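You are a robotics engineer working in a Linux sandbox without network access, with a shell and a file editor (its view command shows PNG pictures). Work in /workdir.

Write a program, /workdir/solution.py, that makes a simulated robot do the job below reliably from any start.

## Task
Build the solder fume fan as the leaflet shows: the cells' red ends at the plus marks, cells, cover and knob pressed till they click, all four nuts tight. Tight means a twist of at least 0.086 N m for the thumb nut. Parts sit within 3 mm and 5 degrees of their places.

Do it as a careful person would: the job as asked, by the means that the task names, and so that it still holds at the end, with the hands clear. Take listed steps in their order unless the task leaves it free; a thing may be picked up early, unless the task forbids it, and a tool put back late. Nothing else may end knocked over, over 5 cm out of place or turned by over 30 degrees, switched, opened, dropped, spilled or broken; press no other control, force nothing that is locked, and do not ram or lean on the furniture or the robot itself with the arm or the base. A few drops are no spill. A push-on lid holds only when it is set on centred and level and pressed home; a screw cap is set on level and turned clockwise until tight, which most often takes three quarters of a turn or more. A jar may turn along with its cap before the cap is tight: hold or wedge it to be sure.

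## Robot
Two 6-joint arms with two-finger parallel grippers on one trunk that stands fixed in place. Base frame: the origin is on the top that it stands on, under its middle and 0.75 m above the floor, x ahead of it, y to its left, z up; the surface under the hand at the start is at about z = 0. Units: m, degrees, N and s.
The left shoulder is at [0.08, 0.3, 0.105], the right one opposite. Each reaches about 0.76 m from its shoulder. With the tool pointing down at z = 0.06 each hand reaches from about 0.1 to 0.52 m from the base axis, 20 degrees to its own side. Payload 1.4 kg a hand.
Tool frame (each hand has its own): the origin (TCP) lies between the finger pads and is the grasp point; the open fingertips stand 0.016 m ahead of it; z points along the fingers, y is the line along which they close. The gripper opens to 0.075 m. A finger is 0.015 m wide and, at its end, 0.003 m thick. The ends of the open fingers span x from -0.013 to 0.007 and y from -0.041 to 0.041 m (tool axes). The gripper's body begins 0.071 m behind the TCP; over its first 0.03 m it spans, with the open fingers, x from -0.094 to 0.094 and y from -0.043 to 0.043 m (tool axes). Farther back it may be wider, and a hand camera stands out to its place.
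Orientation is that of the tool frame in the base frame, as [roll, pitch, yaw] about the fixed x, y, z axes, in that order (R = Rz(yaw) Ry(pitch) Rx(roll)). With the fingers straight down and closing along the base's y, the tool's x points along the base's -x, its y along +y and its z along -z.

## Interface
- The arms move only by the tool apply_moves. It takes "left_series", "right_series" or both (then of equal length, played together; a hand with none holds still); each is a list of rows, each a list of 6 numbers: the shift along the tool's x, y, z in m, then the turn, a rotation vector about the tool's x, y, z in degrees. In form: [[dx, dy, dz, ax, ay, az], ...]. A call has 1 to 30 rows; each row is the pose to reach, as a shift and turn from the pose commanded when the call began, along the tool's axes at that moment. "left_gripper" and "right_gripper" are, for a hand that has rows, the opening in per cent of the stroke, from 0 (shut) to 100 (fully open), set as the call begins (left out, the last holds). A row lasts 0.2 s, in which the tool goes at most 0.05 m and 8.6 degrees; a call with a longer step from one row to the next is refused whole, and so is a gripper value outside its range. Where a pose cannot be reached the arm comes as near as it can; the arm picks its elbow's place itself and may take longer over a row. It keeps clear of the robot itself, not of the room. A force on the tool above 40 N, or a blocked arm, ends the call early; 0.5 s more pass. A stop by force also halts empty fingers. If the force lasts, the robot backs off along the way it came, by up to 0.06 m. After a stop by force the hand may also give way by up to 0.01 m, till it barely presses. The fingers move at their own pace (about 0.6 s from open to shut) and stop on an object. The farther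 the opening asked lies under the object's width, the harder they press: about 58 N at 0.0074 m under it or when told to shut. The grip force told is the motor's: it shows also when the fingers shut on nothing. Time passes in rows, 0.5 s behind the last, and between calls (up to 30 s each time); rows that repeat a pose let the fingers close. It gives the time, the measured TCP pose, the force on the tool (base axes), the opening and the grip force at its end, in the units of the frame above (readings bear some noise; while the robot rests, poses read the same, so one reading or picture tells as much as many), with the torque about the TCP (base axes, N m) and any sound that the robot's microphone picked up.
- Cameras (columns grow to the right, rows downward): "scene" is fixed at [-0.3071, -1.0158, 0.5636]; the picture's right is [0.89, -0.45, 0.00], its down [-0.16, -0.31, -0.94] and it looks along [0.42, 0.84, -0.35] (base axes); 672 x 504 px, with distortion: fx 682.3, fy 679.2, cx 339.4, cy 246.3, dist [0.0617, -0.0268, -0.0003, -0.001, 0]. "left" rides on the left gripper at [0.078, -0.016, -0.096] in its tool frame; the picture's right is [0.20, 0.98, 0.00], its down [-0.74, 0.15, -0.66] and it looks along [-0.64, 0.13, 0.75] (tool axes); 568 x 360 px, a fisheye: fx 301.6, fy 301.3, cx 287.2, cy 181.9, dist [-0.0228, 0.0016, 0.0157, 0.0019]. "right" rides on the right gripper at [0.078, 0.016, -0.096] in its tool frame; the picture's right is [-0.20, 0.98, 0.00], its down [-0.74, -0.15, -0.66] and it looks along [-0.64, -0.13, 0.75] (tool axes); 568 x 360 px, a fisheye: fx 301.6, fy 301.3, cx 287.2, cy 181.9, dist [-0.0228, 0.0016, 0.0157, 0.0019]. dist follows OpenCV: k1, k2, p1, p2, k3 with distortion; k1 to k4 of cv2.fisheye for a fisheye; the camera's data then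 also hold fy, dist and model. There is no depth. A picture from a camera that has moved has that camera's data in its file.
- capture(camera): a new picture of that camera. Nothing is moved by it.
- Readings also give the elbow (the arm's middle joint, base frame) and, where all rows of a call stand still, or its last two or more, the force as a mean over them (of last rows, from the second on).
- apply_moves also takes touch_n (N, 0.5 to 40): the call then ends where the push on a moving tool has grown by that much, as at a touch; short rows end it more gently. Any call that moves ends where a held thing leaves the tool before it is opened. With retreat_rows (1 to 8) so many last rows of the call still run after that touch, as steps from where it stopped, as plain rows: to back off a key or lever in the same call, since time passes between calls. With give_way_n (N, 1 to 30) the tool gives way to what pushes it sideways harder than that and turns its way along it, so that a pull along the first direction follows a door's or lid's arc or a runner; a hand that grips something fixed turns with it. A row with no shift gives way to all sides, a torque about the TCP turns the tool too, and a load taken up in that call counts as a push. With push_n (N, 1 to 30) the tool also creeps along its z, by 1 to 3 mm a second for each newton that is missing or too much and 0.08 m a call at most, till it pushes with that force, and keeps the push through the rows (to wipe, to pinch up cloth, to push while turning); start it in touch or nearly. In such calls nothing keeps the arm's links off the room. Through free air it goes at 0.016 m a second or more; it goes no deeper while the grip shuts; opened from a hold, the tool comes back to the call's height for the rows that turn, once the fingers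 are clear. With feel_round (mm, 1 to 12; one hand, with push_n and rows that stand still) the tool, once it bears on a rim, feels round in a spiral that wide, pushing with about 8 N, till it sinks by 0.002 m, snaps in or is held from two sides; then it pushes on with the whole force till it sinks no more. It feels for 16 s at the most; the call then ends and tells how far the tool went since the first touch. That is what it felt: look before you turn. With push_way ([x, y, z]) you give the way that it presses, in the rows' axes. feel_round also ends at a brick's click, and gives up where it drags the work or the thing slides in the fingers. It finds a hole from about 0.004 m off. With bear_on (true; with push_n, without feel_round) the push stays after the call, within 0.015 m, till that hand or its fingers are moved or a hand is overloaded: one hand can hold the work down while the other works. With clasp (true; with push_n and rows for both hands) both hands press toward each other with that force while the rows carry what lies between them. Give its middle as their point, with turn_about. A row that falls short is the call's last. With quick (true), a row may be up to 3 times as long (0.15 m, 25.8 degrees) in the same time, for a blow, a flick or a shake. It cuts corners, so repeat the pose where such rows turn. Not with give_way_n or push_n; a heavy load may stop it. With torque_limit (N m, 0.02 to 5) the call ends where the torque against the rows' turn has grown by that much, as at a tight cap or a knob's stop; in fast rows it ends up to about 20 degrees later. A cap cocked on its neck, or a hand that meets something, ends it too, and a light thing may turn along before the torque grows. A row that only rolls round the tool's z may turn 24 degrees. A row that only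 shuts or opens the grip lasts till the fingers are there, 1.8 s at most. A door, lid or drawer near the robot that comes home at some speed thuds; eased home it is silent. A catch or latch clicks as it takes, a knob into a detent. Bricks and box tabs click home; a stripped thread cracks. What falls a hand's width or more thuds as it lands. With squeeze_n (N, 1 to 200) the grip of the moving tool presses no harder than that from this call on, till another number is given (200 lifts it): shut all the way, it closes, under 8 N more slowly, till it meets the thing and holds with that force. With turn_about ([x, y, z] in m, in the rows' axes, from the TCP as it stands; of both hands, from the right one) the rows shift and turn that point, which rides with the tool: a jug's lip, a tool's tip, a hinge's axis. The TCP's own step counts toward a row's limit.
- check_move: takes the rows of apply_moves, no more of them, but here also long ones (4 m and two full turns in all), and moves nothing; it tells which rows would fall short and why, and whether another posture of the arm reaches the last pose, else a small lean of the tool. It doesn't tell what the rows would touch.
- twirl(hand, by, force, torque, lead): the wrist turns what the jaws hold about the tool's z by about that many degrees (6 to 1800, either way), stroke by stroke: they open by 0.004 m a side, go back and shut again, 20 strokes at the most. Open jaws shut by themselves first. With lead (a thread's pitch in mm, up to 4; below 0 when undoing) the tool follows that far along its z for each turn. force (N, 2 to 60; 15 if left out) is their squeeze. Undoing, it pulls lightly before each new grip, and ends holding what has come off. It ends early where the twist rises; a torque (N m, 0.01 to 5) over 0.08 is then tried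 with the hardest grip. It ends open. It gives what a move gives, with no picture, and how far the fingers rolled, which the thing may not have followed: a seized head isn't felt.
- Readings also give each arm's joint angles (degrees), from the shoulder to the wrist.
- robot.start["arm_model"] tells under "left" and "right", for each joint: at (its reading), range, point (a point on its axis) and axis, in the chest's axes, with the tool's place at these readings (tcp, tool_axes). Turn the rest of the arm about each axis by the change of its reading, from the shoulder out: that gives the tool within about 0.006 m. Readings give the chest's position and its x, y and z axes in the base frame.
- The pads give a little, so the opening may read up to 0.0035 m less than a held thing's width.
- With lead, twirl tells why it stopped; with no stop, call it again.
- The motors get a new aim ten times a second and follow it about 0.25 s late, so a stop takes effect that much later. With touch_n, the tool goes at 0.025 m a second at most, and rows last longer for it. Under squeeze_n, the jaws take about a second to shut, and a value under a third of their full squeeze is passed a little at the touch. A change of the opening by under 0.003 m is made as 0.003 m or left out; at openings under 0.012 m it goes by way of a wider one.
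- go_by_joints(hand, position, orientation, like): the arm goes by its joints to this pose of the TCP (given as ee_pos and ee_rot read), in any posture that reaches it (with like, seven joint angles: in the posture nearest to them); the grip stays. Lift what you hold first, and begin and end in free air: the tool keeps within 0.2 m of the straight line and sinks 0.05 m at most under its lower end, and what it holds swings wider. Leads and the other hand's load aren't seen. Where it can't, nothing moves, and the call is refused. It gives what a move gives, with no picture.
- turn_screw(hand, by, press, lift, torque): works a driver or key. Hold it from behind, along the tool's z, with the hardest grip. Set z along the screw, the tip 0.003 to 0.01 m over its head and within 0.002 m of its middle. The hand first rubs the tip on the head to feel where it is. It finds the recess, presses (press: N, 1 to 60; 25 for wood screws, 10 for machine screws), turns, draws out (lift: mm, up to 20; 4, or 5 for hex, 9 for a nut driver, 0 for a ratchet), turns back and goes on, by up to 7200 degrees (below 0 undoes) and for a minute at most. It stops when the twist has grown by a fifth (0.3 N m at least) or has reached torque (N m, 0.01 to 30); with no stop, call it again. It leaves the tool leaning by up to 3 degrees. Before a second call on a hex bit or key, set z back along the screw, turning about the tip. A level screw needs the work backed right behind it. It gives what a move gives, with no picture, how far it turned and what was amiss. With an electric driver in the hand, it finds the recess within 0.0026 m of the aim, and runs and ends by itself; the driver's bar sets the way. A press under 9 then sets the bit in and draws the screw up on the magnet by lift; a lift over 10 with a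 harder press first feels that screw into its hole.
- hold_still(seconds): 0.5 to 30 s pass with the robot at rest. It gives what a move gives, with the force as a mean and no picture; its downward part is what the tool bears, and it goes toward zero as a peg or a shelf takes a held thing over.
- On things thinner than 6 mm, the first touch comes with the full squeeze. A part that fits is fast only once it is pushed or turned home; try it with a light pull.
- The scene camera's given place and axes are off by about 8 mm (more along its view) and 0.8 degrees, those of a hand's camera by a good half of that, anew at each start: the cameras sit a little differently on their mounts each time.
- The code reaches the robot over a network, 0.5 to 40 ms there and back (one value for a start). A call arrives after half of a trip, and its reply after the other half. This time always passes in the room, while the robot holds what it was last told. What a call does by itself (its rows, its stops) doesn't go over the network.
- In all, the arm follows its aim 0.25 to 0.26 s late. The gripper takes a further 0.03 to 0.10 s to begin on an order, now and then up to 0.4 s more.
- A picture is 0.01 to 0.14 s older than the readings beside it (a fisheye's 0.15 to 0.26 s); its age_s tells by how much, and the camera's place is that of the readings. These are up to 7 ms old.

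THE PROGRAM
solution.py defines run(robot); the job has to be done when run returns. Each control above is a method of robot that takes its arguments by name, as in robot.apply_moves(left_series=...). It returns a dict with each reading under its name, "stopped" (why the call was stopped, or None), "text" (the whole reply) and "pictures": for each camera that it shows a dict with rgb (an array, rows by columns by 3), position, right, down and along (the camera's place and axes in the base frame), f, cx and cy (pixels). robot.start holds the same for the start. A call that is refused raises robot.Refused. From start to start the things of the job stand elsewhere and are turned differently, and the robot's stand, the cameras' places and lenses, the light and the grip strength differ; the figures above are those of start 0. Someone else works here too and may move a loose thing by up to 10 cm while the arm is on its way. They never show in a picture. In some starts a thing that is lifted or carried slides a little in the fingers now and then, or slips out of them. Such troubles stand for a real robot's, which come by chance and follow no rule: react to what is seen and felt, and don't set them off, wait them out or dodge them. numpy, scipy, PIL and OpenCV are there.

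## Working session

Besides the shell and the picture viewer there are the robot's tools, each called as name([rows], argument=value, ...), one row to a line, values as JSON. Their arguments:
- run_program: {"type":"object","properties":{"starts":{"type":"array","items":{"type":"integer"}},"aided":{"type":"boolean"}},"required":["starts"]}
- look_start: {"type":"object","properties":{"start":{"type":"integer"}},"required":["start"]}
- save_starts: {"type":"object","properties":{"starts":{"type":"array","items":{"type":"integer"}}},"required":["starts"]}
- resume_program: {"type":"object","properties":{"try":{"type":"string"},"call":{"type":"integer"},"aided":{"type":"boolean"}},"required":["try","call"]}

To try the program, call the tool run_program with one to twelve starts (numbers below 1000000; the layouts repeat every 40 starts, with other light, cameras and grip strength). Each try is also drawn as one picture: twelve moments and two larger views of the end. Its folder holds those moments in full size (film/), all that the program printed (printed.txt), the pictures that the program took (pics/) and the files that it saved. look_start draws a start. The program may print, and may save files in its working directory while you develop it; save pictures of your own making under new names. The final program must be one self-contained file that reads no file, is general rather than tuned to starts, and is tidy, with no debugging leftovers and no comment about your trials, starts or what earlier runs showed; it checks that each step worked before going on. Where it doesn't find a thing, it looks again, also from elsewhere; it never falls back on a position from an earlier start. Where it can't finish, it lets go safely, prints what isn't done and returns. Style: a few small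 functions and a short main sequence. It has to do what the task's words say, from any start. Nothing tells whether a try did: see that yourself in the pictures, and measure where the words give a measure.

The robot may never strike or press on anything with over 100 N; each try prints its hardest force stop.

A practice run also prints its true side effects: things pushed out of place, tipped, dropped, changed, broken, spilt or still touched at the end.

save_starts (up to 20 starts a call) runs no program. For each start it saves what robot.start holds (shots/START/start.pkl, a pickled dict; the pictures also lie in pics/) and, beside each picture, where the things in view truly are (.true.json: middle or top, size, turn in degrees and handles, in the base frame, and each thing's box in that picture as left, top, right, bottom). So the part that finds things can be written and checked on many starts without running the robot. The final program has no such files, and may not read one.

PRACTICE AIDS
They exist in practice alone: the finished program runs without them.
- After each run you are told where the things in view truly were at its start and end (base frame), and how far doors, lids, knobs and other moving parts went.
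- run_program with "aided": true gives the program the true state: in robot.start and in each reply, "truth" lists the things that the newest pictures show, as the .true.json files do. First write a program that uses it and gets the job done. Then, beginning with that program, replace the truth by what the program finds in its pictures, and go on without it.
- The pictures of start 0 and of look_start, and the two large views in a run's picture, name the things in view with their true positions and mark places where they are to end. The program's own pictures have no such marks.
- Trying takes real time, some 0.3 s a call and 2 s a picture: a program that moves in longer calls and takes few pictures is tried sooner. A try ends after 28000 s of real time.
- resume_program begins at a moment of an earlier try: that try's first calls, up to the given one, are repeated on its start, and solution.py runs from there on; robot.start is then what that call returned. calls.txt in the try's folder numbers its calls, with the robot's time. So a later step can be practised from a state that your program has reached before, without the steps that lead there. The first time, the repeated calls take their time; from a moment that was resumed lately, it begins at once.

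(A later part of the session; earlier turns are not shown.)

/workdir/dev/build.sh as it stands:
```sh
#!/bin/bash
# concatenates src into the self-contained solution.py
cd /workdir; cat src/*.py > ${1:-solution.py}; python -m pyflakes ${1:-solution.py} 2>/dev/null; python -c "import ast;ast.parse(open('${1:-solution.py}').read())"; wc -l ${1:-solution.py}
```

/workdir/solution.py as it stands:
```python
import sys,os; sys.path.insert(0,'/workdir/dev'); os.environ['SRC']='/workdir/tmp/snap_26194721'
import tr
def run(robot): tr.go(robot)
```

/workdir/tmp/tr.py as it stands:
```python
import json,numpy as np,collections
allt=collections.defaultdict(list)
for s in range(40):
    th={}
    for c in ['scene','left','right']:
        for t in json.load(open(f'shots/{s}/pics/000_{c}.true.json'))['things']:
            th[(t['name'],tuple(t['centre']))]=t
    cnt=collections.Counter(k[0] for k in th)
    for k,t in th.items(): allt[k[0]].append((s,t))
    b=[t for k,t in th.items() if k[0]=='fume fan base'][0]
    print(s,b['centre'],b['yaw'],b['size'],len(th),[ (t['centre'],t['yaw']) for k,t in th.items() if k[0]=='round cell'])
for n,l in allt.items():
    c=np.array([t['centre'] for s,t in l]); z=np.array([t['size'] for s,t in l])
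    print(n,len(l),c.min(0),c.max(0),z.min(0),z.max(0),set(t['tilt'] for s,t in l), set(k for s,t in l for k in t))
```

```bash
cd /workdir; dev/build.sh; cat tmp/rp.log | tail -5; ls tmp/dump | head -30; cat dev/harness.py dev/load.py dev/nt.sh dev/pv.py
```

```text
1658 solution.py
/workdir/runs/032_start27 212
/workdir/runs/032_start23 198
027_start0.pkl
027_start15.pkl
027_start18.pkl
027_start2.pkl
027_start24.pkl
027_start3.pkl
027_start37.pkl
027_start5.pkl
029_start1.pkl
029_start10.pkl
029_start11.pkl
029_start4.pkl
029_start6.pkl
029_start7.pkl
029_start8.pkl
029_start9.pkl
030_start14.pkl
030_start15.pkl
030_start16.pkl
030_start3.pkl
031_start10.pkl
031_start14.pkl
031_start16.pkl
031_start3.pkl
032_start23.pkl
032_start27.pkl
import load,pickle,time,numpy as np
class Proxy:
    """logs calls; survives pickling"""
    real=None; n=0; log=[]; aided=None
    Refused=Exception
    def __init__(s,robot): Proxy.real=robot; Proxy.Refused=robot.Refused
    def __getstate__(s): return {}
    def __setstate__(s,d): pass
    @property
    def start(s): return Proxy.real.start
    def __getattr__(s,name):
        if name.startswith('__'): raise AttributeError(name)
        def call(**kw):
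            o=getattr(Proxy.real,name)(**kw); Proxy.n+=1
            Proxy.log.append((Proxy.n,name,kw,{k:v for k,v in o.items() if k!='pictures'}))
            if o.get('truth'):
                for t in o['truth']: Proxy.last_truth=o['truth']
            return o
        return call
def note(*a):
    with open('notes.txt','a') as f: print(Proxy.n,*a,file=f)
def checkpoint(name,state): pickle.dump((Proxy.n,state),open(f'ck_{name}.pkl','wb')); note('CHECKPOINT',name)
def restore(path):
    Proxy.n,state=pickle.load(open(path,'rb')); return state
def finish(): pickle.dump(Proxy.log,open('calls.pkl','wb'))
import glob,os,pickle,json,time,sys
os.environ.setdefault('OMP_NUM_THREADS','1');os.environ.setdefault('OPENBLAS_NUM_THREADS','1')
for _f in sorted(glob.glob(os.environ.get('SRC','/workdir/src')+'/*.py')): exec(compile(open(_f).read(),_f,'exec'))
np.set_printoptions(linewidth=200,suppress=True,precision=2)
def show(view,pix=(),good=None,sc=2,crop=None):
    im=(255*np.clip(view.rgb[:,:,::-1]/210.,0,1)**0.65).astype(np.uint8)
    im=cv2.resize(im,None,fx=sc,fy=sc,interpolation=cv2.INTER_CUBIC)
    for i,uv in enumerate(pix):
        cv2.circle(im,tuple((((uv+.5)*sc-.5)*16).astype(int).tolist()),14,(0,255,0) if good is None or good[i] else (255,0,255),-1,cv2.LINE_AA,4)
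    im=np.ascontiguousarray(im[::-1,::-1])
    if crop: im=im[int(crop[1]*sc):int(crop[3]*sc),int(crop[0]*sc):int(crop[2]*sc)]
    return im
def tile(ims,cols,name='/workdir/tmp/a.png'):
    ims=list(ims)
    H=max(i.shape[0] for i in ims);W=max(i.shape[1] for i in ims)
    ims=[np.pad(i,((0,H-i.shape[0]),(0,W-i.shape[1]),(0,0))) for i in ims]
    while len(ims)%cols: ims.append(ims[0]*0)
    cv2.imwrite(name,np.vstack([np.hstack(ims[i:i+cols]) for i in range(0,len(ims),cols)]))
KIND={'fume fan base':'base','rubber spacer':'spacer','square fan':'fan','filter frame':'frame','carbon filter':'filter','fan guard':'guard','round cell':'cell','thumb nut':'nut','cell cover':'cover'}
def kind_of(t): return KIND.get(t['name'],'knob' if 'knob' in t['name'] else None)
def true_pose(t):
    k=kind_of(t); c=t['centre']
    z={'cell':c[2],'guard':t['foot_top_z'][0]}.get(k,0)
    return flat_pose((c[0],c[1],z),t['yaw'])
def nominal(side):
    s=1 if side=='left' else -1
    return pose((.0782,-s*.0163,-.0958),Rotation.from_euler('xyz',(-41.04,0,90-s*11.705),degrees=True).as_matrix())
PIL={'left':np.array([.06,.3,.105]),'right':np.array([.06,-.3,.105])}
def truth_of(s,extra=()):
    tr={}
    for f in glob.glob(f'/workdir/shots/{s%40}/pics/*.true.json'):
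        for t in json.load(open(f))['things']: tr[(t['name'],tuple(t['centre'][:2]))]=t
    for t in extra: tr.setdefault((t['name'],tuple(t['centre'][:2])),t)
    return [t for t in tr.values() if kind_of(t)]
class FakeRobot:
    start=pickle.load(open('/workdir/shots/0/start.pkl','rb'))
def load_survey(path,arms):
    L=pickle.load(open(path,'rb'));views=[]
    for l in L:
        t=arms[l['side']].tool;t.q,t.play,t.gap=l['q'],l['play'],l['gap'];v=View(l['pic'],t);v.T=t.camera.T;v.side=l['side'];views.append(v)
    s=int(path.split('start')[1].split('/')[0])
    return views,truth_of(s,[t for l in L for t in l.get('truth') or []])
def rect(views,T,half,res=.25,power=6):
    g=np.arange(-half,half,res)*MM;X,Y=np.meshgrid(g,-g);P=act(T,np.stack([X,Y,0*X],-1));acc=0;W=1e-12
    for v in views:
        px=v.pixels(P);e=v.T[:3,3];d=np.linalg.norm(P-e,axis=-1);s=slice(None,None,8)
        Tt=v.T@inverse(v.tool.camera.local);pcs=[(so,Tt@pose((0,sd*v.gap/2,0))) for sd in FINGERS for so in FINGERS[sd]]+[(PALM,Tt)]
        free=np.isinf(cast(pcs,e,((P-e)/d[...,None])[s,s].reshape(-1,3))[0]).reshape(d[s,s].shape)
        free=cv2.resize(cv2.erode(free.astype(np.uint8),np.ones((3,3))),d.shape[::-1])
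        w=(v.inside(px)*free*(.2/d)**power)[...,None];acc=acc+w*cv2.remap(v.rgb,px.astype(np.float32),None,cv2.INTER_CUBIC);W=W+w
    im=(255*np.clip(acc/W/210,0,1)**.65).astype(np.uint8)[:,:,::-1].copy()
    for k in np.arange(-(half//10)*10,half,10): 
        i=int((k+half)/res);im[i,:6]=im[:6,i]=(0,0,255)
    return im
def calibrated(path):
    B=Belief();arms={s:Arm(FakeRobot,s,B) for s in PIL};views,tr=load_survey(path,arms);things=[]
    for t in tr:
        th=Thing(B,kind_of(t)); th.put(None,true_pose(t),spread(1,1,.15,.15,.15,1)); things.append(th)
    P0=B.P.copy()
    for p in range(3):
        B.P=P0.copy()
        for v in views: observe(B,v,things,things)
    return B,arms,views,things
def pic_of(run,n):
    """picture taken by call n (by the proxy's count)"""
    caps=[l[0] for l in pickle.load(open(run+'/calls.pkl','rb')) if l[1]=='capture']
    fs=sorted([x for x in glob.glob(run+'/pics/*.png') if '/000_' not in x],key=lambda x:int(x.split('/')[-1].split('_')[0]))[-len(caps):]
    p=fs[caps.index(n)];j=json.load(open(p[:-3]+'json'));j['rgb']=cv2.imread(p)[:,:,::-1];return j
#!/bin/bash
# nt.sh run from to
awk -v a=$2 -v b=$3 '$1>=a && $1<=b' /workdir/runs/$1/notes.txt | sed 's/; the commanded pose is now the measured one//; s/base \([0-9./]*\) at\[[^]]*\][-0-9]*/b\1/; s/ t0  */ /; s/  */ /g' | cut -c1-${4:-170}
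"""pv.py run n1 n2 ...: pictures, turned upright and brightened"""
from load import *
run='/workdir/runs/'+sys.argv[1];ims=[];crop=os.environ.get('CROP','1')
for n in map(int,sys.argv[2:]):
    im=pic_of(run,n)['rgb'][::-1,::-1,::-1];im=(255*np.clip(im/210.,0,1)**.6).astype(np.uint8)
    if crop=='1': im=cv2.resize(im[40:270,130:440],None,fx=1.6,fy=1.6,interpolation=cv2.INTER_CUBIC)
    im=np.ascontiguousarray(im);cv2.putText(im,str(n),(4,16),0,.6,(0,0,255),2);ims.append(im)
tile(ims,min(3 if crop=='1' else 2,len(ims)))
```

run_program(starts=[69,70,71])

```text
start 69: the program ran to its end; ended at 1357 s after 703 calls; force stops 0; side effects: none; picture: runs/033_start69/film.png
truly, at the start (base frame, m): fume fan base middle [0.156, -0.018, 0.037], turned 2.0 degrees; rubber spacer middle [0.422, -0.193, 0.005], turned 62.0 degrees; rubber spacer middle [0.159, -0.233, 0.005], turned -95.0 degrees; rubber spacer middle [0.145, 0.065, 0.005], turned -98.0 degrees; rubber spacer middle [0.386, 0.034, 0.005], turned 117.0 degrees; square fan middle [0.405, 0.102, 0.013], turned -127.0 degrees; filter frame middle [0.337, -0.049, 0.006], turned 47.0 degrees; carbon filter middle [0.126, -0.127, 0.005], turned 81.0 degrees; fan guard middle [0.302, 0.055, 0.016], turned -91.0 degrees; round cell middle [0.285, 0.154, 0.014], turned -91.0 degrees; round cell middle [0.323, 0.153, 0.014], turned 89.0 degrees; thumb nut middle [0.012, 0.097, 0.006], turned 143.0 degrees; thumb nut middle [0.268, -0.026, 0.006], turned -166.0 degrees; thumb nut middle [0.169, 0.113, 0.006], turned -94.0 degrees; thumb nut middle [0.214, 0.106, 0.006], turned -158.0 degrees; cell cover middle [0.323, -0.158, 0.012], turned -91.0 degrees
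truly, at the end (base frame, m): fume fan base middle [0.157, -0.017, 0.037], turned 2.0 degrees; rubber spacer middle [0.223, 0.018, 0.02], turned 59.0 degrees; rubber spacer middle [0.174, 0.017, 0.02], turned 174.0 degrees; square fan middle [0.199, -0.008, 0.037], turned 2.0 degrees; filter frame middle [0.199, -0.008, 0.056], turned 2.0 degrees; carbon filter middle [0.198, -0.008, 0.057], turned 92.0 degrees; fan guard middle [0.199, -0.008, 0.064], turned -178.0 degrees; thumb nut middle [0.174, 0.016, 0.073], turned 50.0 degrees; thumb nut middle [0.224, 0.017, 0.073], turned 102.0 degrees; thumb nut middle [0.175, -0.034, 0.073], turned -164.0 degrees; thumb nut middle [0.225, -0.033, 0.073], turned 129.0 degrees; cell cover middle [0.117, -0.01, 0.028], turned -179.0 degrees; speed knob middle [0.162, -0.051, 0.026], turned -16.0 degrees; green t-shirt middle [0.276, -0.345, 0.024], its own corners (two of the hem, then the upper outer ends) [[0.269, -0.315, 0.001], [0.257, -0.337, 0.001], [0.3, -0.394, 0.001], [0.196, -0.328, 0.007]], the middle of its top edge [0.337, -0.344, 0.01], 23% lying open; arcade stick case middle [0.227, 0.365, 0.042], turned -90.0 degrees; yellow arcade button middle [0.359, 0.361, 0.016], turned 95.0 degrees
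Setback: the cell is not where it should be.
Setback: the spacer does not show between the fingers.
Setback: the fingers did not get hold of the spacer.
Setback: no way leads to a pose.
Setback: the nut is not where it should be.
The fume fan is built.

start 70: the program ran to its end; ended at 729 s after 390 calls; force stops 0; side effects: none; picture: runs/033_start70/film.png
truly, at the start (base frame, m): fume fan base middle [0.24, -0.046, 0.037], turned 93.0 degrees; rubber spacer middle [0.215, 0.068, 0.005], turned 96.0 degrees; rubber spacer middle [0.262, 0.142, 0.005], turned -54.0 degrees; rubber spacer middle [0.407, -0.039, 0.005], turned 10.0 degrees; square fan middle [0.47, 0.05, 0.013], turned -89.0 degrees; filter frame middle [0.467, -0.045, 0.006], turned -77.0 degrees; carbon filter middle [0.065, -0.128, 0.005], turned 45.0 degrees; fan guard middle [0.38, 0.05, 0.016], turned -86.0 degrees; round cell middle [0.355, 0.146, 0.014], turned -86.0 degrees; round cell middle [0.393, 0.149, 0.014], turned 94.0 degrees; thumb nut middle [0.107, 0.126, 0.006], turned -160.0 degrees; thumb nut middle [0.123, 0.089, 0.006], turned -166.0 degrees; thumb nut middle [0.205, 0.2, 0.006], turned -95.0 degrees; thumb nut middle [0.296, 0.106, 0.006], turned 114.0 degrees; cell cover middle [0.447, -0.143, 0.012], turned 168.0 degrees; speed knob middle [0.342, -0.075, 0.008], turned -76.0 degrees
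truly, at the end (base frame, m): fume fan base middle [0.24, -0.045, 0.037], turned 93.0 degrees; rubber spacer middle [0.375, -0.28, 0.005], turned 102.0 degrees; rubber spacer middle [0.203, 0.02, 0.021], turned 102.0 degrees; rubber spacer middle [0.256, -0.027, 0.021], turned 114.0 degrees; rubber spacer middle [0.207, -0.03, 0.021], turned -7.0 degrees; square fan middle [0.47, 0.05, 0.013], turned -89.0 degrees; filter frame middle [0.467, -0.045, 0.006], turned -77.0 degrees; carbon filter middle [0.065, -0.128, 0.005], turned 45.0 degrees; fan guard middle [0.38, 0.05, 0.016], turned -86.0 degrees; thumb nut middle [0.107, 0.126, 0.006], turned -160.0 degrees; thumb nut middle [0.123, 0.089, 0.006], turned -166.0 degrees; thumb nut middle [0.205, 0.2, 0.006], turned -95.0 degrees; thumb nut middle [0.296, 0.106, 0.006], turned 114.0 degrees; cell cover middle [0.234, -0.086, 0.028], turned -87.0 degrees; speed knob middle [0.274, -0.039, 0.026], turned -89.0 degrees; arcade stick case middle [0.277, 0.365, 0.042], turned -90.0 degrees
Setback: no spacer was found.
Setback: no spacer was found.
Setback: the spacer is not where it should be.
Setback: no spacer was found.
Giving up: the spacer could not be fitted.
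Not done: spacer, fan, frame, filter, guard, nut, nut, nut, nut.

start 71: the program ran to its end; ended at 1440 s after 742 calls; force stops 0; side effects: none; picture: runs/033_start71/film.png
truly, at the start (base frame, m): fume fan base middle [0.253, -0.022, 0.037], turned -91.0 degrees; rubber spacer middle [0.058, -0.121, 0.005], turned -120.0 degrees; rubber spacer middle [0.394, -0.118, 0.005], turned -96.0 degrees; rubber spacer middle [0.145, -0.013, 0.005], turned -14.0 degrees; rubber spacer middle [0.117, -0.23, 0.005], turned 131.0 degrees; square fan middle [0.456, 0.116, 0.013], turned 91.0 degrees; filter frame middle [0.478, -0.084, 0.006], turned -106.0 degrees; carbon filter middle [0.357, -0.044, 0.005], turned 170.0 degrees; fan guard middle [0.365, 0.073, 0.016], turned -90.0 degrees; round cell middle [0.346, 0.171, 0.014], turned -90.0 degrees; round cell middle [0.384, 0.171, 0.014], turned 90.0 degrees; thumb nut middle [0.126, 0.234, 0.006], turned -134.0 degrees; thumb nut middle [0.124, 0.056, 0.006], turned 61.0 degrees; thumb nut middle [0.274, 0.127, 0.006], turned -91.0 degrees; thumb nut middle [0.096, 0.003, 0.006], turned -174.0 degrees; cell cover middle [0.416, -0.19, 0.012], turned 23.0 degrees
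truly, at the end (base frame, m): fume fan base middle [0.254, -0.023, 0.037], turned -91.0 degrees; rubber spacer middle [0.287, -0.04, 0.02], turned -70.0 degrees; rubber spacer middle [0.285, -0.09, 0.02], turned -110.0 degrees; rubber spacer middle [0.236, -0.039, 0.02], turned 157.0 degrees; rubber spacer middle [0.236, -0.089, 0.02], turned -66.0 degrees; square fan middle [0.261, -0.064, 0.037], turned -1.0 degrees; filter frame middle [0.261, -0.064, 0.056], turned -91.0 degrees; carbon filter middle [0.261, -0.064, 0.057], turned 179.0 degrees; fan guard middle [0.261, -0.064, 0.064], turned 179.0 degrees; thumb nut middle [0.235, -0.089, 0.073], turned 58.0 degrees; thumb nut middle [0.286, -0.04, 0.073], turned -4.0 degrees; thumb nut middle [0.236, -0.039, 0.073], turned -146.0 degrees; thumb nut middle [0.285, -0.09, 0.073], turned 137.0 degrees; cell cover middle [0.262, 0.017, 0.028], turned 89.0 degrees; speed knob middle [0.219, -0.026, 0.026], turned -127.0 degrees; arcade stick case middle [0.277, 0.365, 0.042], turned -90.0 degrees
Setback: the spacer is not where it should be.
Setback: the spacer needs another grip.
Setback: the fingers did not get down round the nut.
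Setback: the fingers did not get down round the nut.
The fume fan is built.
```

View /workdir/runs/033_start70/film.png

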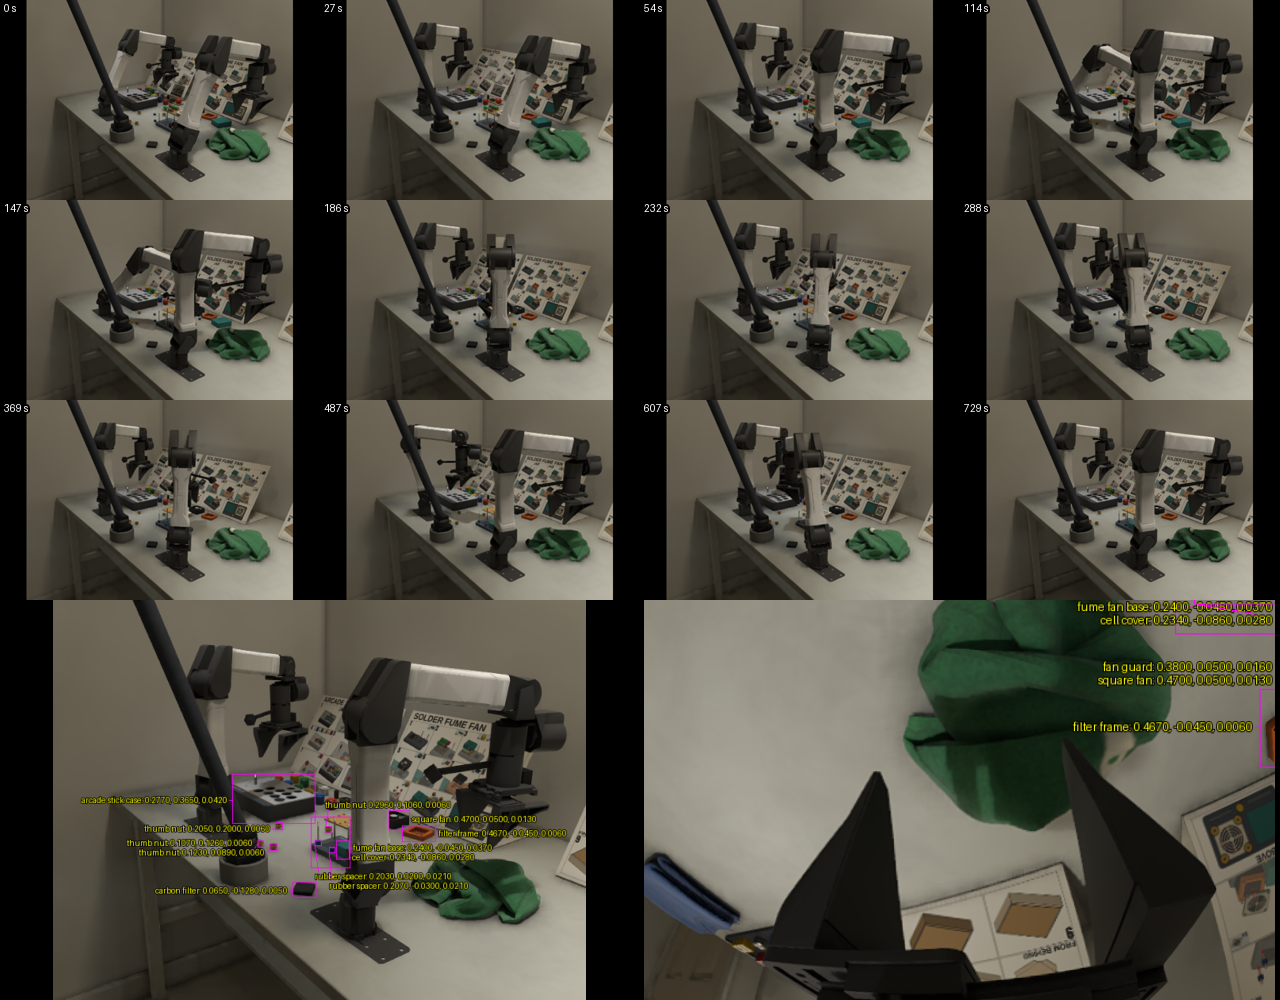

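```bash
cd /workdir; cat src/f_find.py src/c_view.py; ls runs/033_start70/pics | wc -l; ls runs/033_start70/pics | head -40
```

```text
# ---------------------------------------------------------------- finding things

FIELD = np.array([(-0.12, -0.44), (0.58, 0.44)])
SYMMETRY = {'base': 360, 'cell': 360, 'cover': 180, 'fan': 90, 'frame': 90, 'filter': 90, 'guard': 90,
            'knob': 0, 'spacer': 0, 'nut': 0}
SOUGHT = {  # grid size, height of the plane searched over the part's origin, colours that tell it, weight of its dark marks
    'base': (3, 17, ('slab', 'black', 'red'), 0), 'cover': (2, 14, ('teal',), 0), 'fan': (2, 24, ('black', 'white'), 0),
    'frame': (2, 11, ('orange',), 0), 'guard': (1, 5, ('white',), 0.8), 'cell': (2, 3, ('green', 'red'), 0),
    'filter': (2, 6, ('foam',), 0), 'nut': (1, 12, ('brass',), 0.5), 'knob': (2, 11, ('yellow',), 0),
    'spacer': (2, 6, ('blue',), 0)}
SHADING = {  # how much darker and brighter than its usual value a colour may show
    'white': (0.45, 0.25), 'table': (0.7, 0.25), 'black': (2, 0.25), 'foam': (2, 0.55), 'slab': (0.45, 0.25)}


def field_grid(cell, height):
    x, y = np.meshgrid(*(np.arange(low, high, cell) for low, high in FIELD.T), indexing='ij')
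    return np.stack([x, y, np.full_like(x, height)], -1)


def darkness(brightness):
    return cv2.GaussianBlur(brightness, (0, 0), 2.5) - brightness


def likeness(shades, colour):
    if colour == 'mark':
        return np.clip(darkness(shades[..., 0]) / 0.15, -1, 1)
    brighter, hue = shades[..., 0] - COLOURS[colour][0], np.array(COLOURS[colour][1:], np.float32)
    down, up = SHADING.get(colour, (1, 0.25))
    depth = np.linalg.norm(hue)
    along = hue / depth if depth else np.array([1, 0], np.float32)
    off = shades[..., 1:] - hue
    misfit = ((brighter - np.clip(brighter, -down, up)) / 0.2) ** 2
    misfit += (off @ along / (0.06 + 0.3 * depth)) ** 2 + (off @ (along[::-1] * (1, -1)) / (0.09 + 0.07 * depth)) ** 2
    return np.exp(-0.5 * misfit)


def chart(views, grid, colours):
    """How much each place of the grid looks like each colour."""
    sums, seen = dict.fromkeys(colours, 0), 1e-6
    for view in views:
        shades, weight = view.shades_at(grid)
        seen = seen + weight
        for colour in colours:
            sums[colour] = sums[colour] + weight * likeness(shades, colour)
    return {colour: (total / (seen + 0.03)).astype(np.float32) for colour, total in sums.items()}


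@functools.cache
def stencils(kind):
    """Weights over a part seen from above, for each of its telling colours."""
    solids, (cell, _, colours, marks) = SOLIDS[kind], SOUGHT[kind]
    cell *= MM
    n = int((max(np.linalg.norm(solid.points[:, :2], axis=1).max() for solid in solids) + 10 * MM) / cell)
    along = (np.arange(3 * (2 * n + 1)) - 3 * n - 1) * cell / 3
    rays = np.stack([*np.meshgrid(along, along, indexing='ij'), np.full((len(along),) * 2, -5.0)], -1)
    rays /= np.linalg.norm(rays, axis=-1, keepdims=True)
    which = cast([(solid, np.eye(4)) for solid in solids], 5 * UP, rays.reshape(-1, 3))[1].reshape(rays.shape[:2])
    shown = np.array([solid.colour for solid in solids] + ['table'])[which]
    away = cv2.distanceTransform((which < 0).astype(np.uint8), cv2.DIST_L2, 3) * cell / 3
    *masks, rim, marked = (cv2.resize(mask.astype(np.float32), (2 * n + 1,) * 2, interpolation=cv2.INTER_AREA) for mask in (
        *(shown == colour for colour in colours), (away > 3 * MM) & (away < 10 * MM), np.isin(shown, ('slot', 'hole'))))
    shares = np.array([mask.sum() for mask in masks]) ** 0.25
    shares *= (1 - marks) / shares.sum()
    weights = {colour: mask / mask.sum() * share for colour, mask, share in zip(colours, masks, shares)}
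    weights[colours[0]] -= 0.8 * shares[0] * rim / rim.sum()
    if marks:
        weights['mark'] = -marks * darkness(marked) / np.abs(darkness(marked)).sum()
    return weights


def candidates(kind, views, count, low):
    """The places that look most like this kind of part, as (score, pose)."""
    cell, weights = SOUGHT[kind][0] * MM, stencils(kind)
    grid = field_grid(cell, (low + SOUGHT[kind][1]) * MM)
    looks, n = chart(views, grid, weights), len(weights[SOUGHT[kind][2][0]])
    best, best_yaw = np.full(grid.shape[:2], -1.0), np.zeros(grid.shape[:2])
    for yaw in np.arange(0, max(SYMMETRY[kind], 1), 6 if kind == 'base' else 10):
        spin = cv2.getRotationMatrix2D((n // 2, n // 2), yaw, 1)
        score = sum(cv2.filter2D(looks[c], -1, cv2.warpAffine(weights[c], spin, (n, n))) for c in weights)
        best_yaw[score > best], best = yaw, np.maximum(score, best)
    found = []
    for _ in range(count):
        i = np.unravel_index(best.argmax(), best.shape)
        found.append((best[i], flat_pose((*grid[i][:2], low * MM), best_yaw[i])))
        best[np.linalg.norm(grid - grid[i], axis=-1) < max(0.3 * n * cell, 12 * MM)] = -1
    return found


# ---------------------------------------------------------------- pictures

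CONTRAST = np.array([[.33, .34, .33], [1, -1, 0], [.5, .5, -1]])
GAMMA = 1.6


class View:
    """A hand camera's picture, with the arm's readings at that moment."""

    def __init__(self, picture, tool):
        self.tool, self.readings, self.gap = tool, (tool.q, tool.play, tool.gap), tool.gap
        self.rgb = cv2.GaussianBlur(picture['rgb'].astype(np.float32), (0, 0), 0.5)
        self.focus = np.array([picture['f'], picture['fy']])
        self.middle = np.array([picture['cx'], picture['cy']])
        self.bend = np.r_[np.array(picture['dist'][:4], float)[::-1], 1]
        self.size = np.array(self.rgb.shape[1::-1])
        self.T = tool.camera.T

    def colours(self):
        """Each pixel's colour against the table's, and whether the hand leaves it free."""
        coarse = np.stack(np.meshgrid(np.arange(2, self.size[0], 4), np.arange(2, self.size[1], 4)), -1)
        rays = self.rays(coarse.reshape(-1, 2))
        free = np.isinf(cast(hand_pieces(self.T @ inverse(self.tool.camera.local), self.gap), self.T[:3, 3], rays)[0])
        near = self.rgb[2::4, 2::4].reshape(-1, 3)[free & (rays[:, 2] < -0.5)]
        low, high = np.percentile(near.sum(1), (50, 85))
        white = np.median(near[(near.sum(1) >= low) & (near.sum(1) <= high)], axis=0)
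        free = cv2.resize(cv2.erode(free.reshape(coarse.shape[:2]).astype(np.float32), np.ones((3, 3))), tuple(self.size))
        return np.dstack([np.log((self.rgb + 4) / (white + 4)) @ CONTRAST.T, free]).astype(np.float32)

    def pixels(self, points):
        p = (points - self.T[:3, 3]) @ self.T[:3, :3]
        r = np.hypot(p[..., 0], p[..., 1]) + 1e-12
        angle = np.arctan2(r, p[..., 2])
        return p[..., :2] * (angle * np.polyval(self.bend, angle ** 2) / r)[..., None] * self.focus + self.middle

    def rays(self, pixels):
        m = (pixels - self.middle) / self.focus
        r = angle = np.hypot(m[..., 0], m[..., 1]) + 1e-12
        for _ in range(4):
            angle = r / np.polyval(self.bend, angle ** 2)
        return np.concatenate([m * (np.sin(angle) / r)[..., None], np.cos(angle)[..., None]], -1) @ self.T[:3, :3].T

    def shades_at(self, points):
        """Colours at a grid of points in the room, and how well each is seen."""
        seen = cv2.remap(self.colours, self.pixels(points).astype(np.float32), None, cv2.INTER_LINEAR)
        return seen[..., :3], seen[..., 3] * np.minimum((0.25 / np.linalg.norm(points - self.T[:3, 3], axis=-1)) ** 4, 1.5)

    def inside(self, pixels, border=5):
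        return ((pixels > border) & (pixels < self.size - 1 - border)).all(-1)


def cast(pieces, eye, rays):
    """For each ray the distance to the nearest (solid, pose) piece, its number and its shading."""
    depth, which, shade = np.full(len(rays), np.inf), np.full(len(rays), -1), np.ones(len(rays))
    for k, (solid, T) in enumerate(pieces):
        to_centre = act(T, solid.centre) - eye
        far = np.linalg.norm(to_centre)
        near = np.flatnonzero(rays @ to_centre > (np.sqrt(far ** 2 - solid.radius ** 2) if far > solid.radius else -far))
        if len(near):
            t, face = solid.hit((eye - T[:3, 3]) @ T[:3, :3], rays[near] @ T[:3, :3])
            first = t < depth[near]
            near = near[first]
            depth[near], which[near] = t[first], k
            shade[near] = 0.55 + 0.45 * np.clip(solid.normals[face[first]] @ T[2, :3], 0, 1)
    return depth, which, shade


class Edges:
    """The edges of some pieces as they should show in a view, and where they are found."""

    def __init__(self, view, pieces, wanted):
        eye = view.T[:3, 3]
        rows = [np.zeros((0, 7))]
        for k in np.flatnonzero(wanted):
            solid, T = pieces[k]
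            shown = solid.outline((eye - T[:3, 3]) @ T[:3, :3])
            rows.append(np.c_[act(T, solid.points[shown]), solid.steps[shown] @ T[:3, :3].T, np.full(shown.sum(), k)])
        rows = np.concatenate(rows)
        rows = rows[view.inside(view.pixels(rows[:, :3]))]
        self.points, self.piece = rows[:, :3], rows[:, 6].astype(int)
        self.limit = np.array([solid.reach for solid, _ in pieces])[self.piece] * MM
        self.limit = np.maximum(self.limit * view.focus[0] / np.linalg.norm(self.points - eye, axis=1), 2.6)
        self.pixels = view.pixels(self.points)
        along = view.pixels(self.points + rows[:, 3:6]) - self.pixels
        length = np.linalg.norm(along, axis=1) + 1e-9
        self.share = np.minimum(length / 3, 1)
        self.normal = along[:, ::-1] * [-1, 1] / length[:, None]
        rays = np.concatenate([view.rays(self.pixels + side * self.normal) for side in (0, -1, 1)])
        depth, which, shade = (a.reshape(3, -1) for a in cast(pieces, eye, rays))
        colours = np.array([COLOURS[solid.colour] for solid, _ in pieces] + [COLOURS['table']])[which]
        colours[..., 0] += np.log(shade)
        shiny = np.array([solid.colour == 'brass' for solid, _ in pieces] + [False])[which] & (shade > 0.97)
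        colours = np.stack([colours, np.where(shiny[..., None], COLOURS['glint'], colours)], 2)
        self.step = np.nan_to_num(colours[2] - colours[1])
        self.keep((depth[0] > np.linalg.norm(self.points - eye, axis=1) - 0.6 * MM)
                  & (np.linalg.norm(self.step[:, 0], axis=1) > 0.2) & (self.share > 0.1))

    def keep(self, chosen):
        for name, value in vars(self).items():
            setattr(self, name, value[chosen])

    def search(self, view, reach):
        """Looks up to reach pixels across each edge for the expected step in colour."""
        k = np.arange(-reach.max() - 2, reach.max() + 2.1, 0.5)
        grid = (self.pixels[:, None, None] + k[:, None, None] * self.normal[:, None, None]
                + np.array([-1.2, 0, 1.2])[:, None] * (self.normal[:, ::-1] * [1, -1])[:, None, None])
        grid = grid.astype(np.float32).reshape(len(grid), -1, 2)
        profile = cv2.remap(view.rgb, grid, None, cv2.INTER_LINEAR, borderMode=cv2.BORDER_REPLICATE)
        profile, k = profile.reshape(len(grid), -1, 3, 3).mean(2), k[2:-2]
        steps = np.log((profile[:, 4:] + 6) / (profile[:, :-4] + 6)) @ CONTRAST.T
        size = np.linalg.norm(self.step, axis=2, keepdims=True) + 1e-9
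        score = self.step / size @ steps.swapaxes(1, 2)
        off_colour = np.sqrt(np.maximum((steps ** 2).sum(2)[:, None] - score ** 2, 0))
        score = np.minimum(score - 0.3 * off_colour, 0.6 * size + 0.2 * score).max(1)
        best = np.arange(len(grid)), (score * np.exp(-0.5 * (k / reach[:, None]) ** 2) * (abs(k) <= reach[:, None])).argmax(1)
        slope = profile[:, 4:] ** GAMMA - profile[:, :-4] ** GAMMA
        slope = np.maximum((slope * slope[best][:, None]).sum(2), 0)
        slope = (slope / (slope[best][:, None] + 1e-9)) ** 2
        self.offset = k[best[1]]
        for _ in range(3):
            weight = slope * np.exp(-0.5 * ((k - self.offset[:, None]) / 1.2) ** 2) + 1e-9
            self.offset = (weight @ k) / weight.sum(1)
        self.strength = np.clip((score[best] - 0.05) / 0.15, 0, 1)

    def gradient(self, view):
        """Pixels that each edge moves along its normal, per metre along each axis."""
        return np.stack([((view.pixels(self.points + 1e-5 * e) - self.pixels) * self.normal).sum(1) for e in np.eye(3)], 1) / 1e-5


274
000_left.json
000_left.png
000_right.json
000_right.png
000_scene.json
000_scene.png
003_left.json
003_left.png
006_left.json
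006_left.png
008_left.json
008_left.png
010_left.json
010_left.png
013_left.json
013_left.png
015_left.json
015_left.png
018_left.json
018_left.png
020_left.json
020_left.png
025_right.json
025_right.png
028_right.json
028_right.png
030_right.json
030_right.png
032_right.json
032_right.png
035_right.json
035_right.png
037_right.json
037_right.png
040_right.json
040_right.png
042_right.json
042_right.png
047_left.json
047_left.png
```

```bash
cd /workdir; python - <<'E'
import cv2,numpy as np,glob,json
fs=sorted(glob.glob('runs/033_start70/pics/*_right.png'))
P=np.array([.375,-.28,.005]);out=[]
for f in fs:
    j=json.load(open(f[:-3]+'json'));e=np.array(j['position']);d=P-e
    p=np.array([d@j['right'],d@j['down'],d@j['along']]);r=np.hypot(*p[:2]);a=np.arctan2(r,p[2]);uv=p[:2]/r*a*j['f']+(j['cx'],j['cy'])
    if 20<uv[0]<548 and 20<uv[1]<340: out.append((np.linalg.norm(d[:2]),f,uv,e))
out.sort(key=lambda o:o[0]);ims=[]
print(len(out))
for d,f,uv,e in out[:24:2]:
    print(round(d,3),f[-14:],uv.round(),e.round(2))
    im=cv2.imread(f);im=(255*np.clip(im/200.,0,1)**.6).astype(np.uint8)
    im=cv2.getRectSubPix(im,(160,130),tuple(map(float,uv)));im=cv2.resize(im,None,fx=2,fy=2,interpolation=cv2.INTER_CUBIC)[::-1,::-1].copy();cv2.putText(im,f[-14:-10],(4,16),0,.6,(0,0,255),2);ims.append(im)
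while len(ims)%4: ims.append(ims[0]*0)
cv2.imwrite('tmp/a.png',np.vstack([np.hstack(ims[i:i+4]) for i in range(0,len(ims),4)]))
E
grep -l . shots/30/pics/*.true.json | while read f; do python -c "
import json,sys
for t in json.load(open('$f'))['things']:
    if 'spacer' in t['name'] or 'shirt' in t['name']: print('$f'[-22:],t['name'],t['centre'])"; done
```

```text
33
0.053 /000_right.png [305.  47.] [ 0.32 -0.28  0.22]
0.139 /420_right.png [143.  59.] [ 0.26 -0.2   0.23]
0.144 /042_right.png [194. 103.] [ 0.3  -0.4   0.25]
0.15 /290_right.png [344. 138.] [ 0.22 -0.27  0.24]
0.152 /275_right.png [195. 124.] [ 0.28 -0.4   0.24]
0.159 /028_right.png [139.  81.] [ 0.26 -0.18  0.23]
0.168 /281_right.png [159. 105.] [ 0.25 -0.16  0.23]
0.172 /110_right.png [ 24. 141.] [ 0.36 -0.11  0.11]
0.172 /106_right.png [ 38. 118.] [ 0.36 -0.11  0.13]
0.227 /324_right.png [ 87. 100.] [ 0.15 -0.27  0.26]
0.239 /250_right.png [100. 126.] [ 0.14 -0.26  0.26]
0.287 /156_right.png [ 48. 177.] [ 0.2  -0.05  0.19]
ics/000_left.true.json rubber spacer [0.215, 0.068, 0.005]
ics/000_left.true.json rubber spacer [0.262, 0.142, 0.005]
ics/000_left.true.json rubber spacer [0.407, -0.039, 0.005]
cs/000_right.true.json rubber spacer [0.215, 0.068, 0.005]
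cs/000_right.true.json rubber spacer [0.262, 0.142, 0.005]
cs/000_right.true.json rubber spacer [0.407, -0.039, 0.005]
cs/000_scene.true.json rubber spacer [0.215, 0.068, 0.005]
cs/000_scene.true.json rubber spacer [0.262, 0.142, 0.005]
cs/000_scene.true.json rubber spacer [0.407, -0.039, 0.005]
```

View /workdir/tmp/a.png

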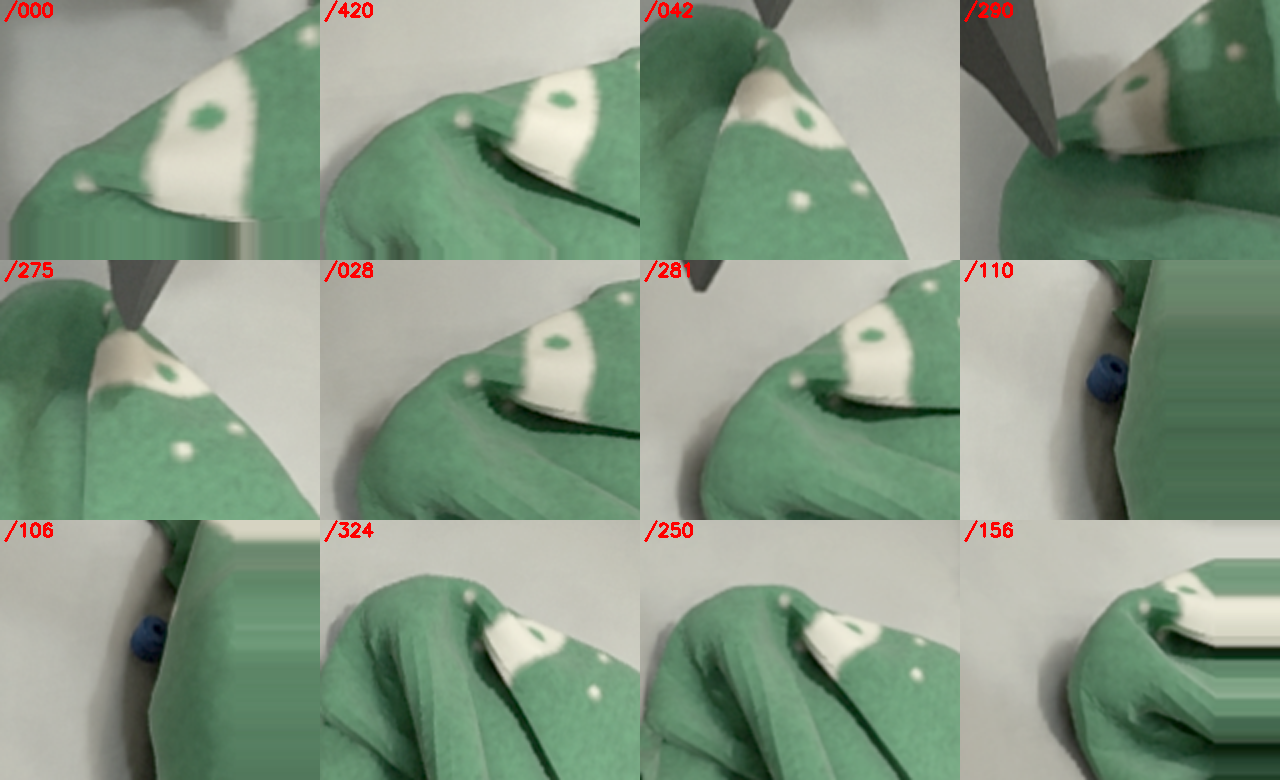

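```bash
cd /workdir; cp solution.py tmp/solution_v033.py; dev/nt.sh 032_start27 40 130 200 | head -70
```

```text
40 approach l f0.29 cell 0.79/100 at[246.5 261.4 9.1]65 miss[-1.6 0.3 -17.4|0.0 0.1 0.1] trim[-0.7 0.1 -1.4
42 approach l f0.29 cell 0.82/100 at[246.4 261.6 9. ]65 miss[0.1 0.2 -15.9|-0.0 -0.2 0.0] trim[-0.6 -0.1 -0.7
44 approach l f0.29 cell 0.70/100 at[246.8 261.5 8.9]65 miss[-2.3 3.7 -5.3|0.8 0.7 0.2] trim[-2.0 2.0 -3.9
46 approach l f0.40 cell 0.87/100 at[246.7 261.4 8.9]65 miss[2.8 0.4 -11.9|0.4 -0.3 0.5] trim[-0.4 2.1 -0.9
48 approach l f0.28 cell 0.83/100 at[246.6 261.5 8.9]65 miss[1.4 -0.3 -15.2|0.4 -0.3 0.2] trim[0.4 1.8 0.3
50 approach l f0.29 cell 0.79/101 at[246.7 261.5 8.8]65 miss[-2.7 2.2 -7.6|1.2 0.6 -0.1] trim[-1.1 3.1 -4.2
52 approach l f0.38 cell 0.85/100 at[246.7 261.4 8.8]65 miss[2.0 -1.4 -12.1|0.6 -0.2 -0.4] trim[0.1 2.3 -1.3
54 approach l f0.28 cell 0.84/100 at[246.6 261.5 8.8]65 miss[0.8 -1.5 -15.4|0.5 -0.2 -0.2] trim[0.5 1.6 -0.2
54 !! Setback: the fingers did not get down round the cell. @try_step,mount,pick,approach
54 choose left at[339.5 219.2 14.1]89 lean 10 head 89 ideal 0.5
57 approach l f0.45 cell 0.91/98 at[339.3 219.3 14. ]89 miss[-1.8 0.2 -45.3|-0.1 0.1 0.1] trim[0.0 0.0 -1.0
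59 approach l f0.41 cell 0.76/100 at[339.3 219.3 14. ]90 miss[0.1 -0.1 -17.5|-0.1 0.1 0.2] trim[0.1 0.1 -1.3
61 approach l f0.47 cell 0.64/101 at[339.4 219.3 14. ]89 miss[-0.2 0.2 -0.4|-0.1 0.1 -0.0] trim[-0.0 0.2 -1.7
62 t110 grip 0.0 -> 16.7 54N
63 pick l f0.63 cell 0.78/75 in[-0.2 -0.1 0.1|0.1 -0.2 0.3] 
67 enter l f0.83 cell 0.67/76 in[-0.1 0.0 -0.4|0.0 0.6 0.1] b0.80/458 
69 enter l f0.77 cell 0.63/76 in[-0.1 -0.1 -0.4|-0.0 0.7 0.0] b0.73/401 
70 t124 move 5.0 h 7.2 [0.0, -1.0, 2.8] gap 16.7
71 t126 move -4.0 h 5.0 [0.3, -0.8, 7.7] gap 16.7
72 t127 heard snap F [-1. 1.8 9.3]
72 t127 bear 7 z 0.3 tilt 0.1 [-1.0, 1.8, 9.3] [0.07, 0.06, -0.05]
73 t129 move -1.7 h 0.8 [-0.8, 0.0, 1.5] gap 16.7
74 t130 grip 23.0 -> 22.9 0N
76 finish l f0.91 b0.84/545 
76 STEP 1 cell cpu 39 rss 293
76 choose left at[247.1 261.5 8.8]65 lean 0 head -115 ideal 1.0
79 approach l f0.91 cell 0.42/94 at[247.1 261.5 8.8]65 LOST miss[-0.1 0.5 -43.8|0.1 -0.1 -0.1] trim[0.0 0.0 -1.0
79 !! Setback: the cell is not where it should be. @try_step,mount,pick,approach,require
79 find cell
82 inspect [247. 262. 9.] True
82 found cell at[247.4 261.6 8.1]65
82 choose left at[247.4 261.6 8.1]65 lean -20 head 65 ideal 1.0
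85 approach l f0.51 cell 0.96/89 at[246.9 261.3 8. ]65 miss[-2.0 -1.2 -44.4|-0.3 0.1 -0.0] trim[0.0 0.0 -1.0
86 t151 heard None F [ 4.2 4.1 16.6]
87 approach l f0.50 cell 0.86/90 at[247.5 261.4 7.9]64 miss[-2.2 -0.8 -34.8|0.5 0.5 -1.0] trim[-2.0 -0.5 -8.0
88 t153 heard None F [ 2.8 7.1 22.3]
89 approach l f0.52 cell 0.87/90 at[247.2 261. 7.9]64 miss[-2.2 -0.7 -34.3|0.9 0.5 -1.3] trim[-3.1 -0.6 -8.0
90 t154 heard None F [ 3.6 7.6 21.5]
91 approach l f0.50 cell 0.89/90 at[246.8 261. 7.8]64 miss[-2.0 -0.6 -34.2|0.9 0.5 -1.5] trim[-3.9 -0.9 -8.0
92 t155 heard None F [ 3.7 7.1 20.9]
93 approach l f0.50 cell 0.88/90 at[246.8 261.1 7.7]64 miss[-1.9 -0.5 -34.4|0.9 0.9 -1.4] trim[-5.0 -1.3 -8.0
94 t156 heard None F [ 4.1 7. 23.3]
95 approach l f0.50 cell 0.87/90 at[246.5 261. 7.7]64 miss[-1.8 -0.4 -34.3|0.9 1.1 -1.4] trim[-5.8 -1.5 -8.0
96 t158 heard None F [ 3.7 6.9 23.3]
97 approach l f0.53 cell 0.94/90 at[246.5 260.9 7.7]64 miss[-1.8 -0.4 -34.5|0.9 1.4 -1.4] trim[-6.8 -1.7 -8.0
98 t159 heard None F [ 3.7 6.4 23.3]
99 approach l f0.54 cell 0.91/90 at[246.6 261. 7.7]64 miss[-1.7 -0.3 -34.6|0.8 1.8 -1.3] trim[-7.7 -1.9 -8.0
100 t160 heard None F [ 4.2 6.5 23.9]
101 approach l f0.53 cell 0.92/92 at[246.8 261.2 7.7]64 miss[-1.7 -0.1 -34.8|0.8 2.1 -1.2] trim[-8.0 -2.1 -8.0
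101 !! Setback: the fingers did not get down round the cell. @try_step,mount,pick,approach
101 choose left at[246.8 261.2 7.7]64 lean 10 head 64 ideal 1.0
104 approach l f0.39 cell 0.94/98 at[247.3 261.8 7.8]65 miss[0.7 0.4 -43.7|0.3 -0.2 0.7] trim[0.0 0.0 -1.0
106 approach l f0.32 cell 0.87/100 at[247. 261.9 7.8]65 miss[-1.0 0.4 -17.3|0.0 0.2 0.3] trim[-0.6 0.1 -1.3
108 approach l f0.26 cell 0.67/98 at[247.5 261.8 7.9]65 miss[-2.2 4.3 -6.0|1.3 0.8 1.0] trim[-2.4 2.5 -4.9
110 approach l f0.28 cell 0.84/100 at[247.5 261.5 7.9]65 miss[1.4 0.3 -10.8|1.0 -0.1 0.1] trim[-1.4 2.5 -1.2
112 approach l f0.30 cell 0.73/101 at[247.7 261.7 7.9]66 miss[-1.0 3.6 -7.4|1.6 0.6 0.5] trim[-2.1 4.7 -5.6
114 approach l f0.28 cell 0.82/100 at[247.5 261.6 8. ]66 miss[1.3 1.3 -10.4|1.4 0.0 0.3] trim[-1.2 5.3 -1.6
116 approach l f0.30 cell 0.85/100 at[247.5 261.5 8. ]66 miss[0.3 2.5 -9.0|2.0 0.4 0.5] trim[-1.1 6.8 -7.0
118 approach l f0.32 cell 0.88/100 at[247.6 261.6 8. ]66 miss[0.6 2.0 -10.2|2.4 0.1 0.2] trim[-0.7 7.9 -3.0
120 approach l f0.31 cell 0.87/100 at[247.6 261.3 7.9]66 miss[0.3 2.3 -9.9|2.6 0.2 0.3] trim[-0.6 8.0 -8.0
120 !! Setback: the fingers did not get down round the cell. @try_step,mount,pick,approach
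120 choose left at[247.6 261.3 7.9]66 lean 20 head -114 ideal 1.0
124 approach l f0.96 cell 0.00/0 at[247.6 261.3 7.9]66 LOST miss[-0.7 -0.7 -44.6|-0.2 0.0 -0.2] trim[0.0 0.0 -1.0
124 !! Setback: the cell is not where it should be. @try_step,mount,pick,approach,require
124 find cell
127 inspect [248. 261. 8.] True
127 found cell at[248.2 260.4 7.6]65
127 choose left at[248.2 260.4 7.6]65 lean -10 head -115 ideal 1.0
130 approach l f0.81 cell 0.57/91 at[247.2 260.2 6.9]65 miss[-1.1 0.6 -45.2|0.3 0.1 0.5] trim[0.0 0.0 -1.0
```

```bash
cd /workdir; for d in runs/031_* runs/032_* runs/033_*; do echo $d $(stat -c '%w' $d | cut -c12-19) $(stat -c '%y' $d/film.png | cut -c12-19) $(stat -c '%y' $d/pics/000_left.png | cut -c12-19) $(ls $d/pics | wc -l); done; stat -c '%y' solution.py tmp/a.png; nproc; uptime
```

```text
runs/031_start10 18:29:33 00:00:00 00:00:00 412
runs/031_start14 18:29:11 00:00:00 00:00:00 400
runs/031_start15 18:29:10 00:00:00 00:00:00 382
runs/031_start16 18:29:32 00:00:00 00:00:00 514
runs/031_start3 18:29:11 00:00:00 00:00:00 692
runs/031_start37 18:29:11 00:00:00 00:00:00 434
runs/032_start17 19:49:34 00:00:00 00:00:00 370
runs/032_start19 19:48:55 00:00:00 00:00:00 406
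runs/032_start20 19:49:57 00:00:00 00:00:00 426
runs/032_start21 19:49:31 00:00:00 00:00:00 430
runs/032_start22 19:48:54 00:00:00 00:00:00 400
runs/032_start23 19:50:00 00:00:00 00:00:00 436
runs/032_start25 19:49:30 00:00:00 00:00:00 412
runs/032_start26 19:49:29 00:00:00 00:00:00 432
runs/032_start27 19:48:54 00:00:00 00:00:00 466
runs/032_start28 19:48:55 00:00:00 00:00:00 410
runs/033_start69 20:43:40 00:00:00 00:00:00 420
runs/033_start70 20:43:40 00:00:00 00:00:00 274
runs/033_start71 20:43:39 00:00:00 00:00:00 458
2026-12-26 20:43:12.595005637 +0000
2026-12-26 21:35:25.762087875 +0000
2
 21:35:45 up 12:43,  0 users,  load average: 0.08, 0.04, 0.07
```

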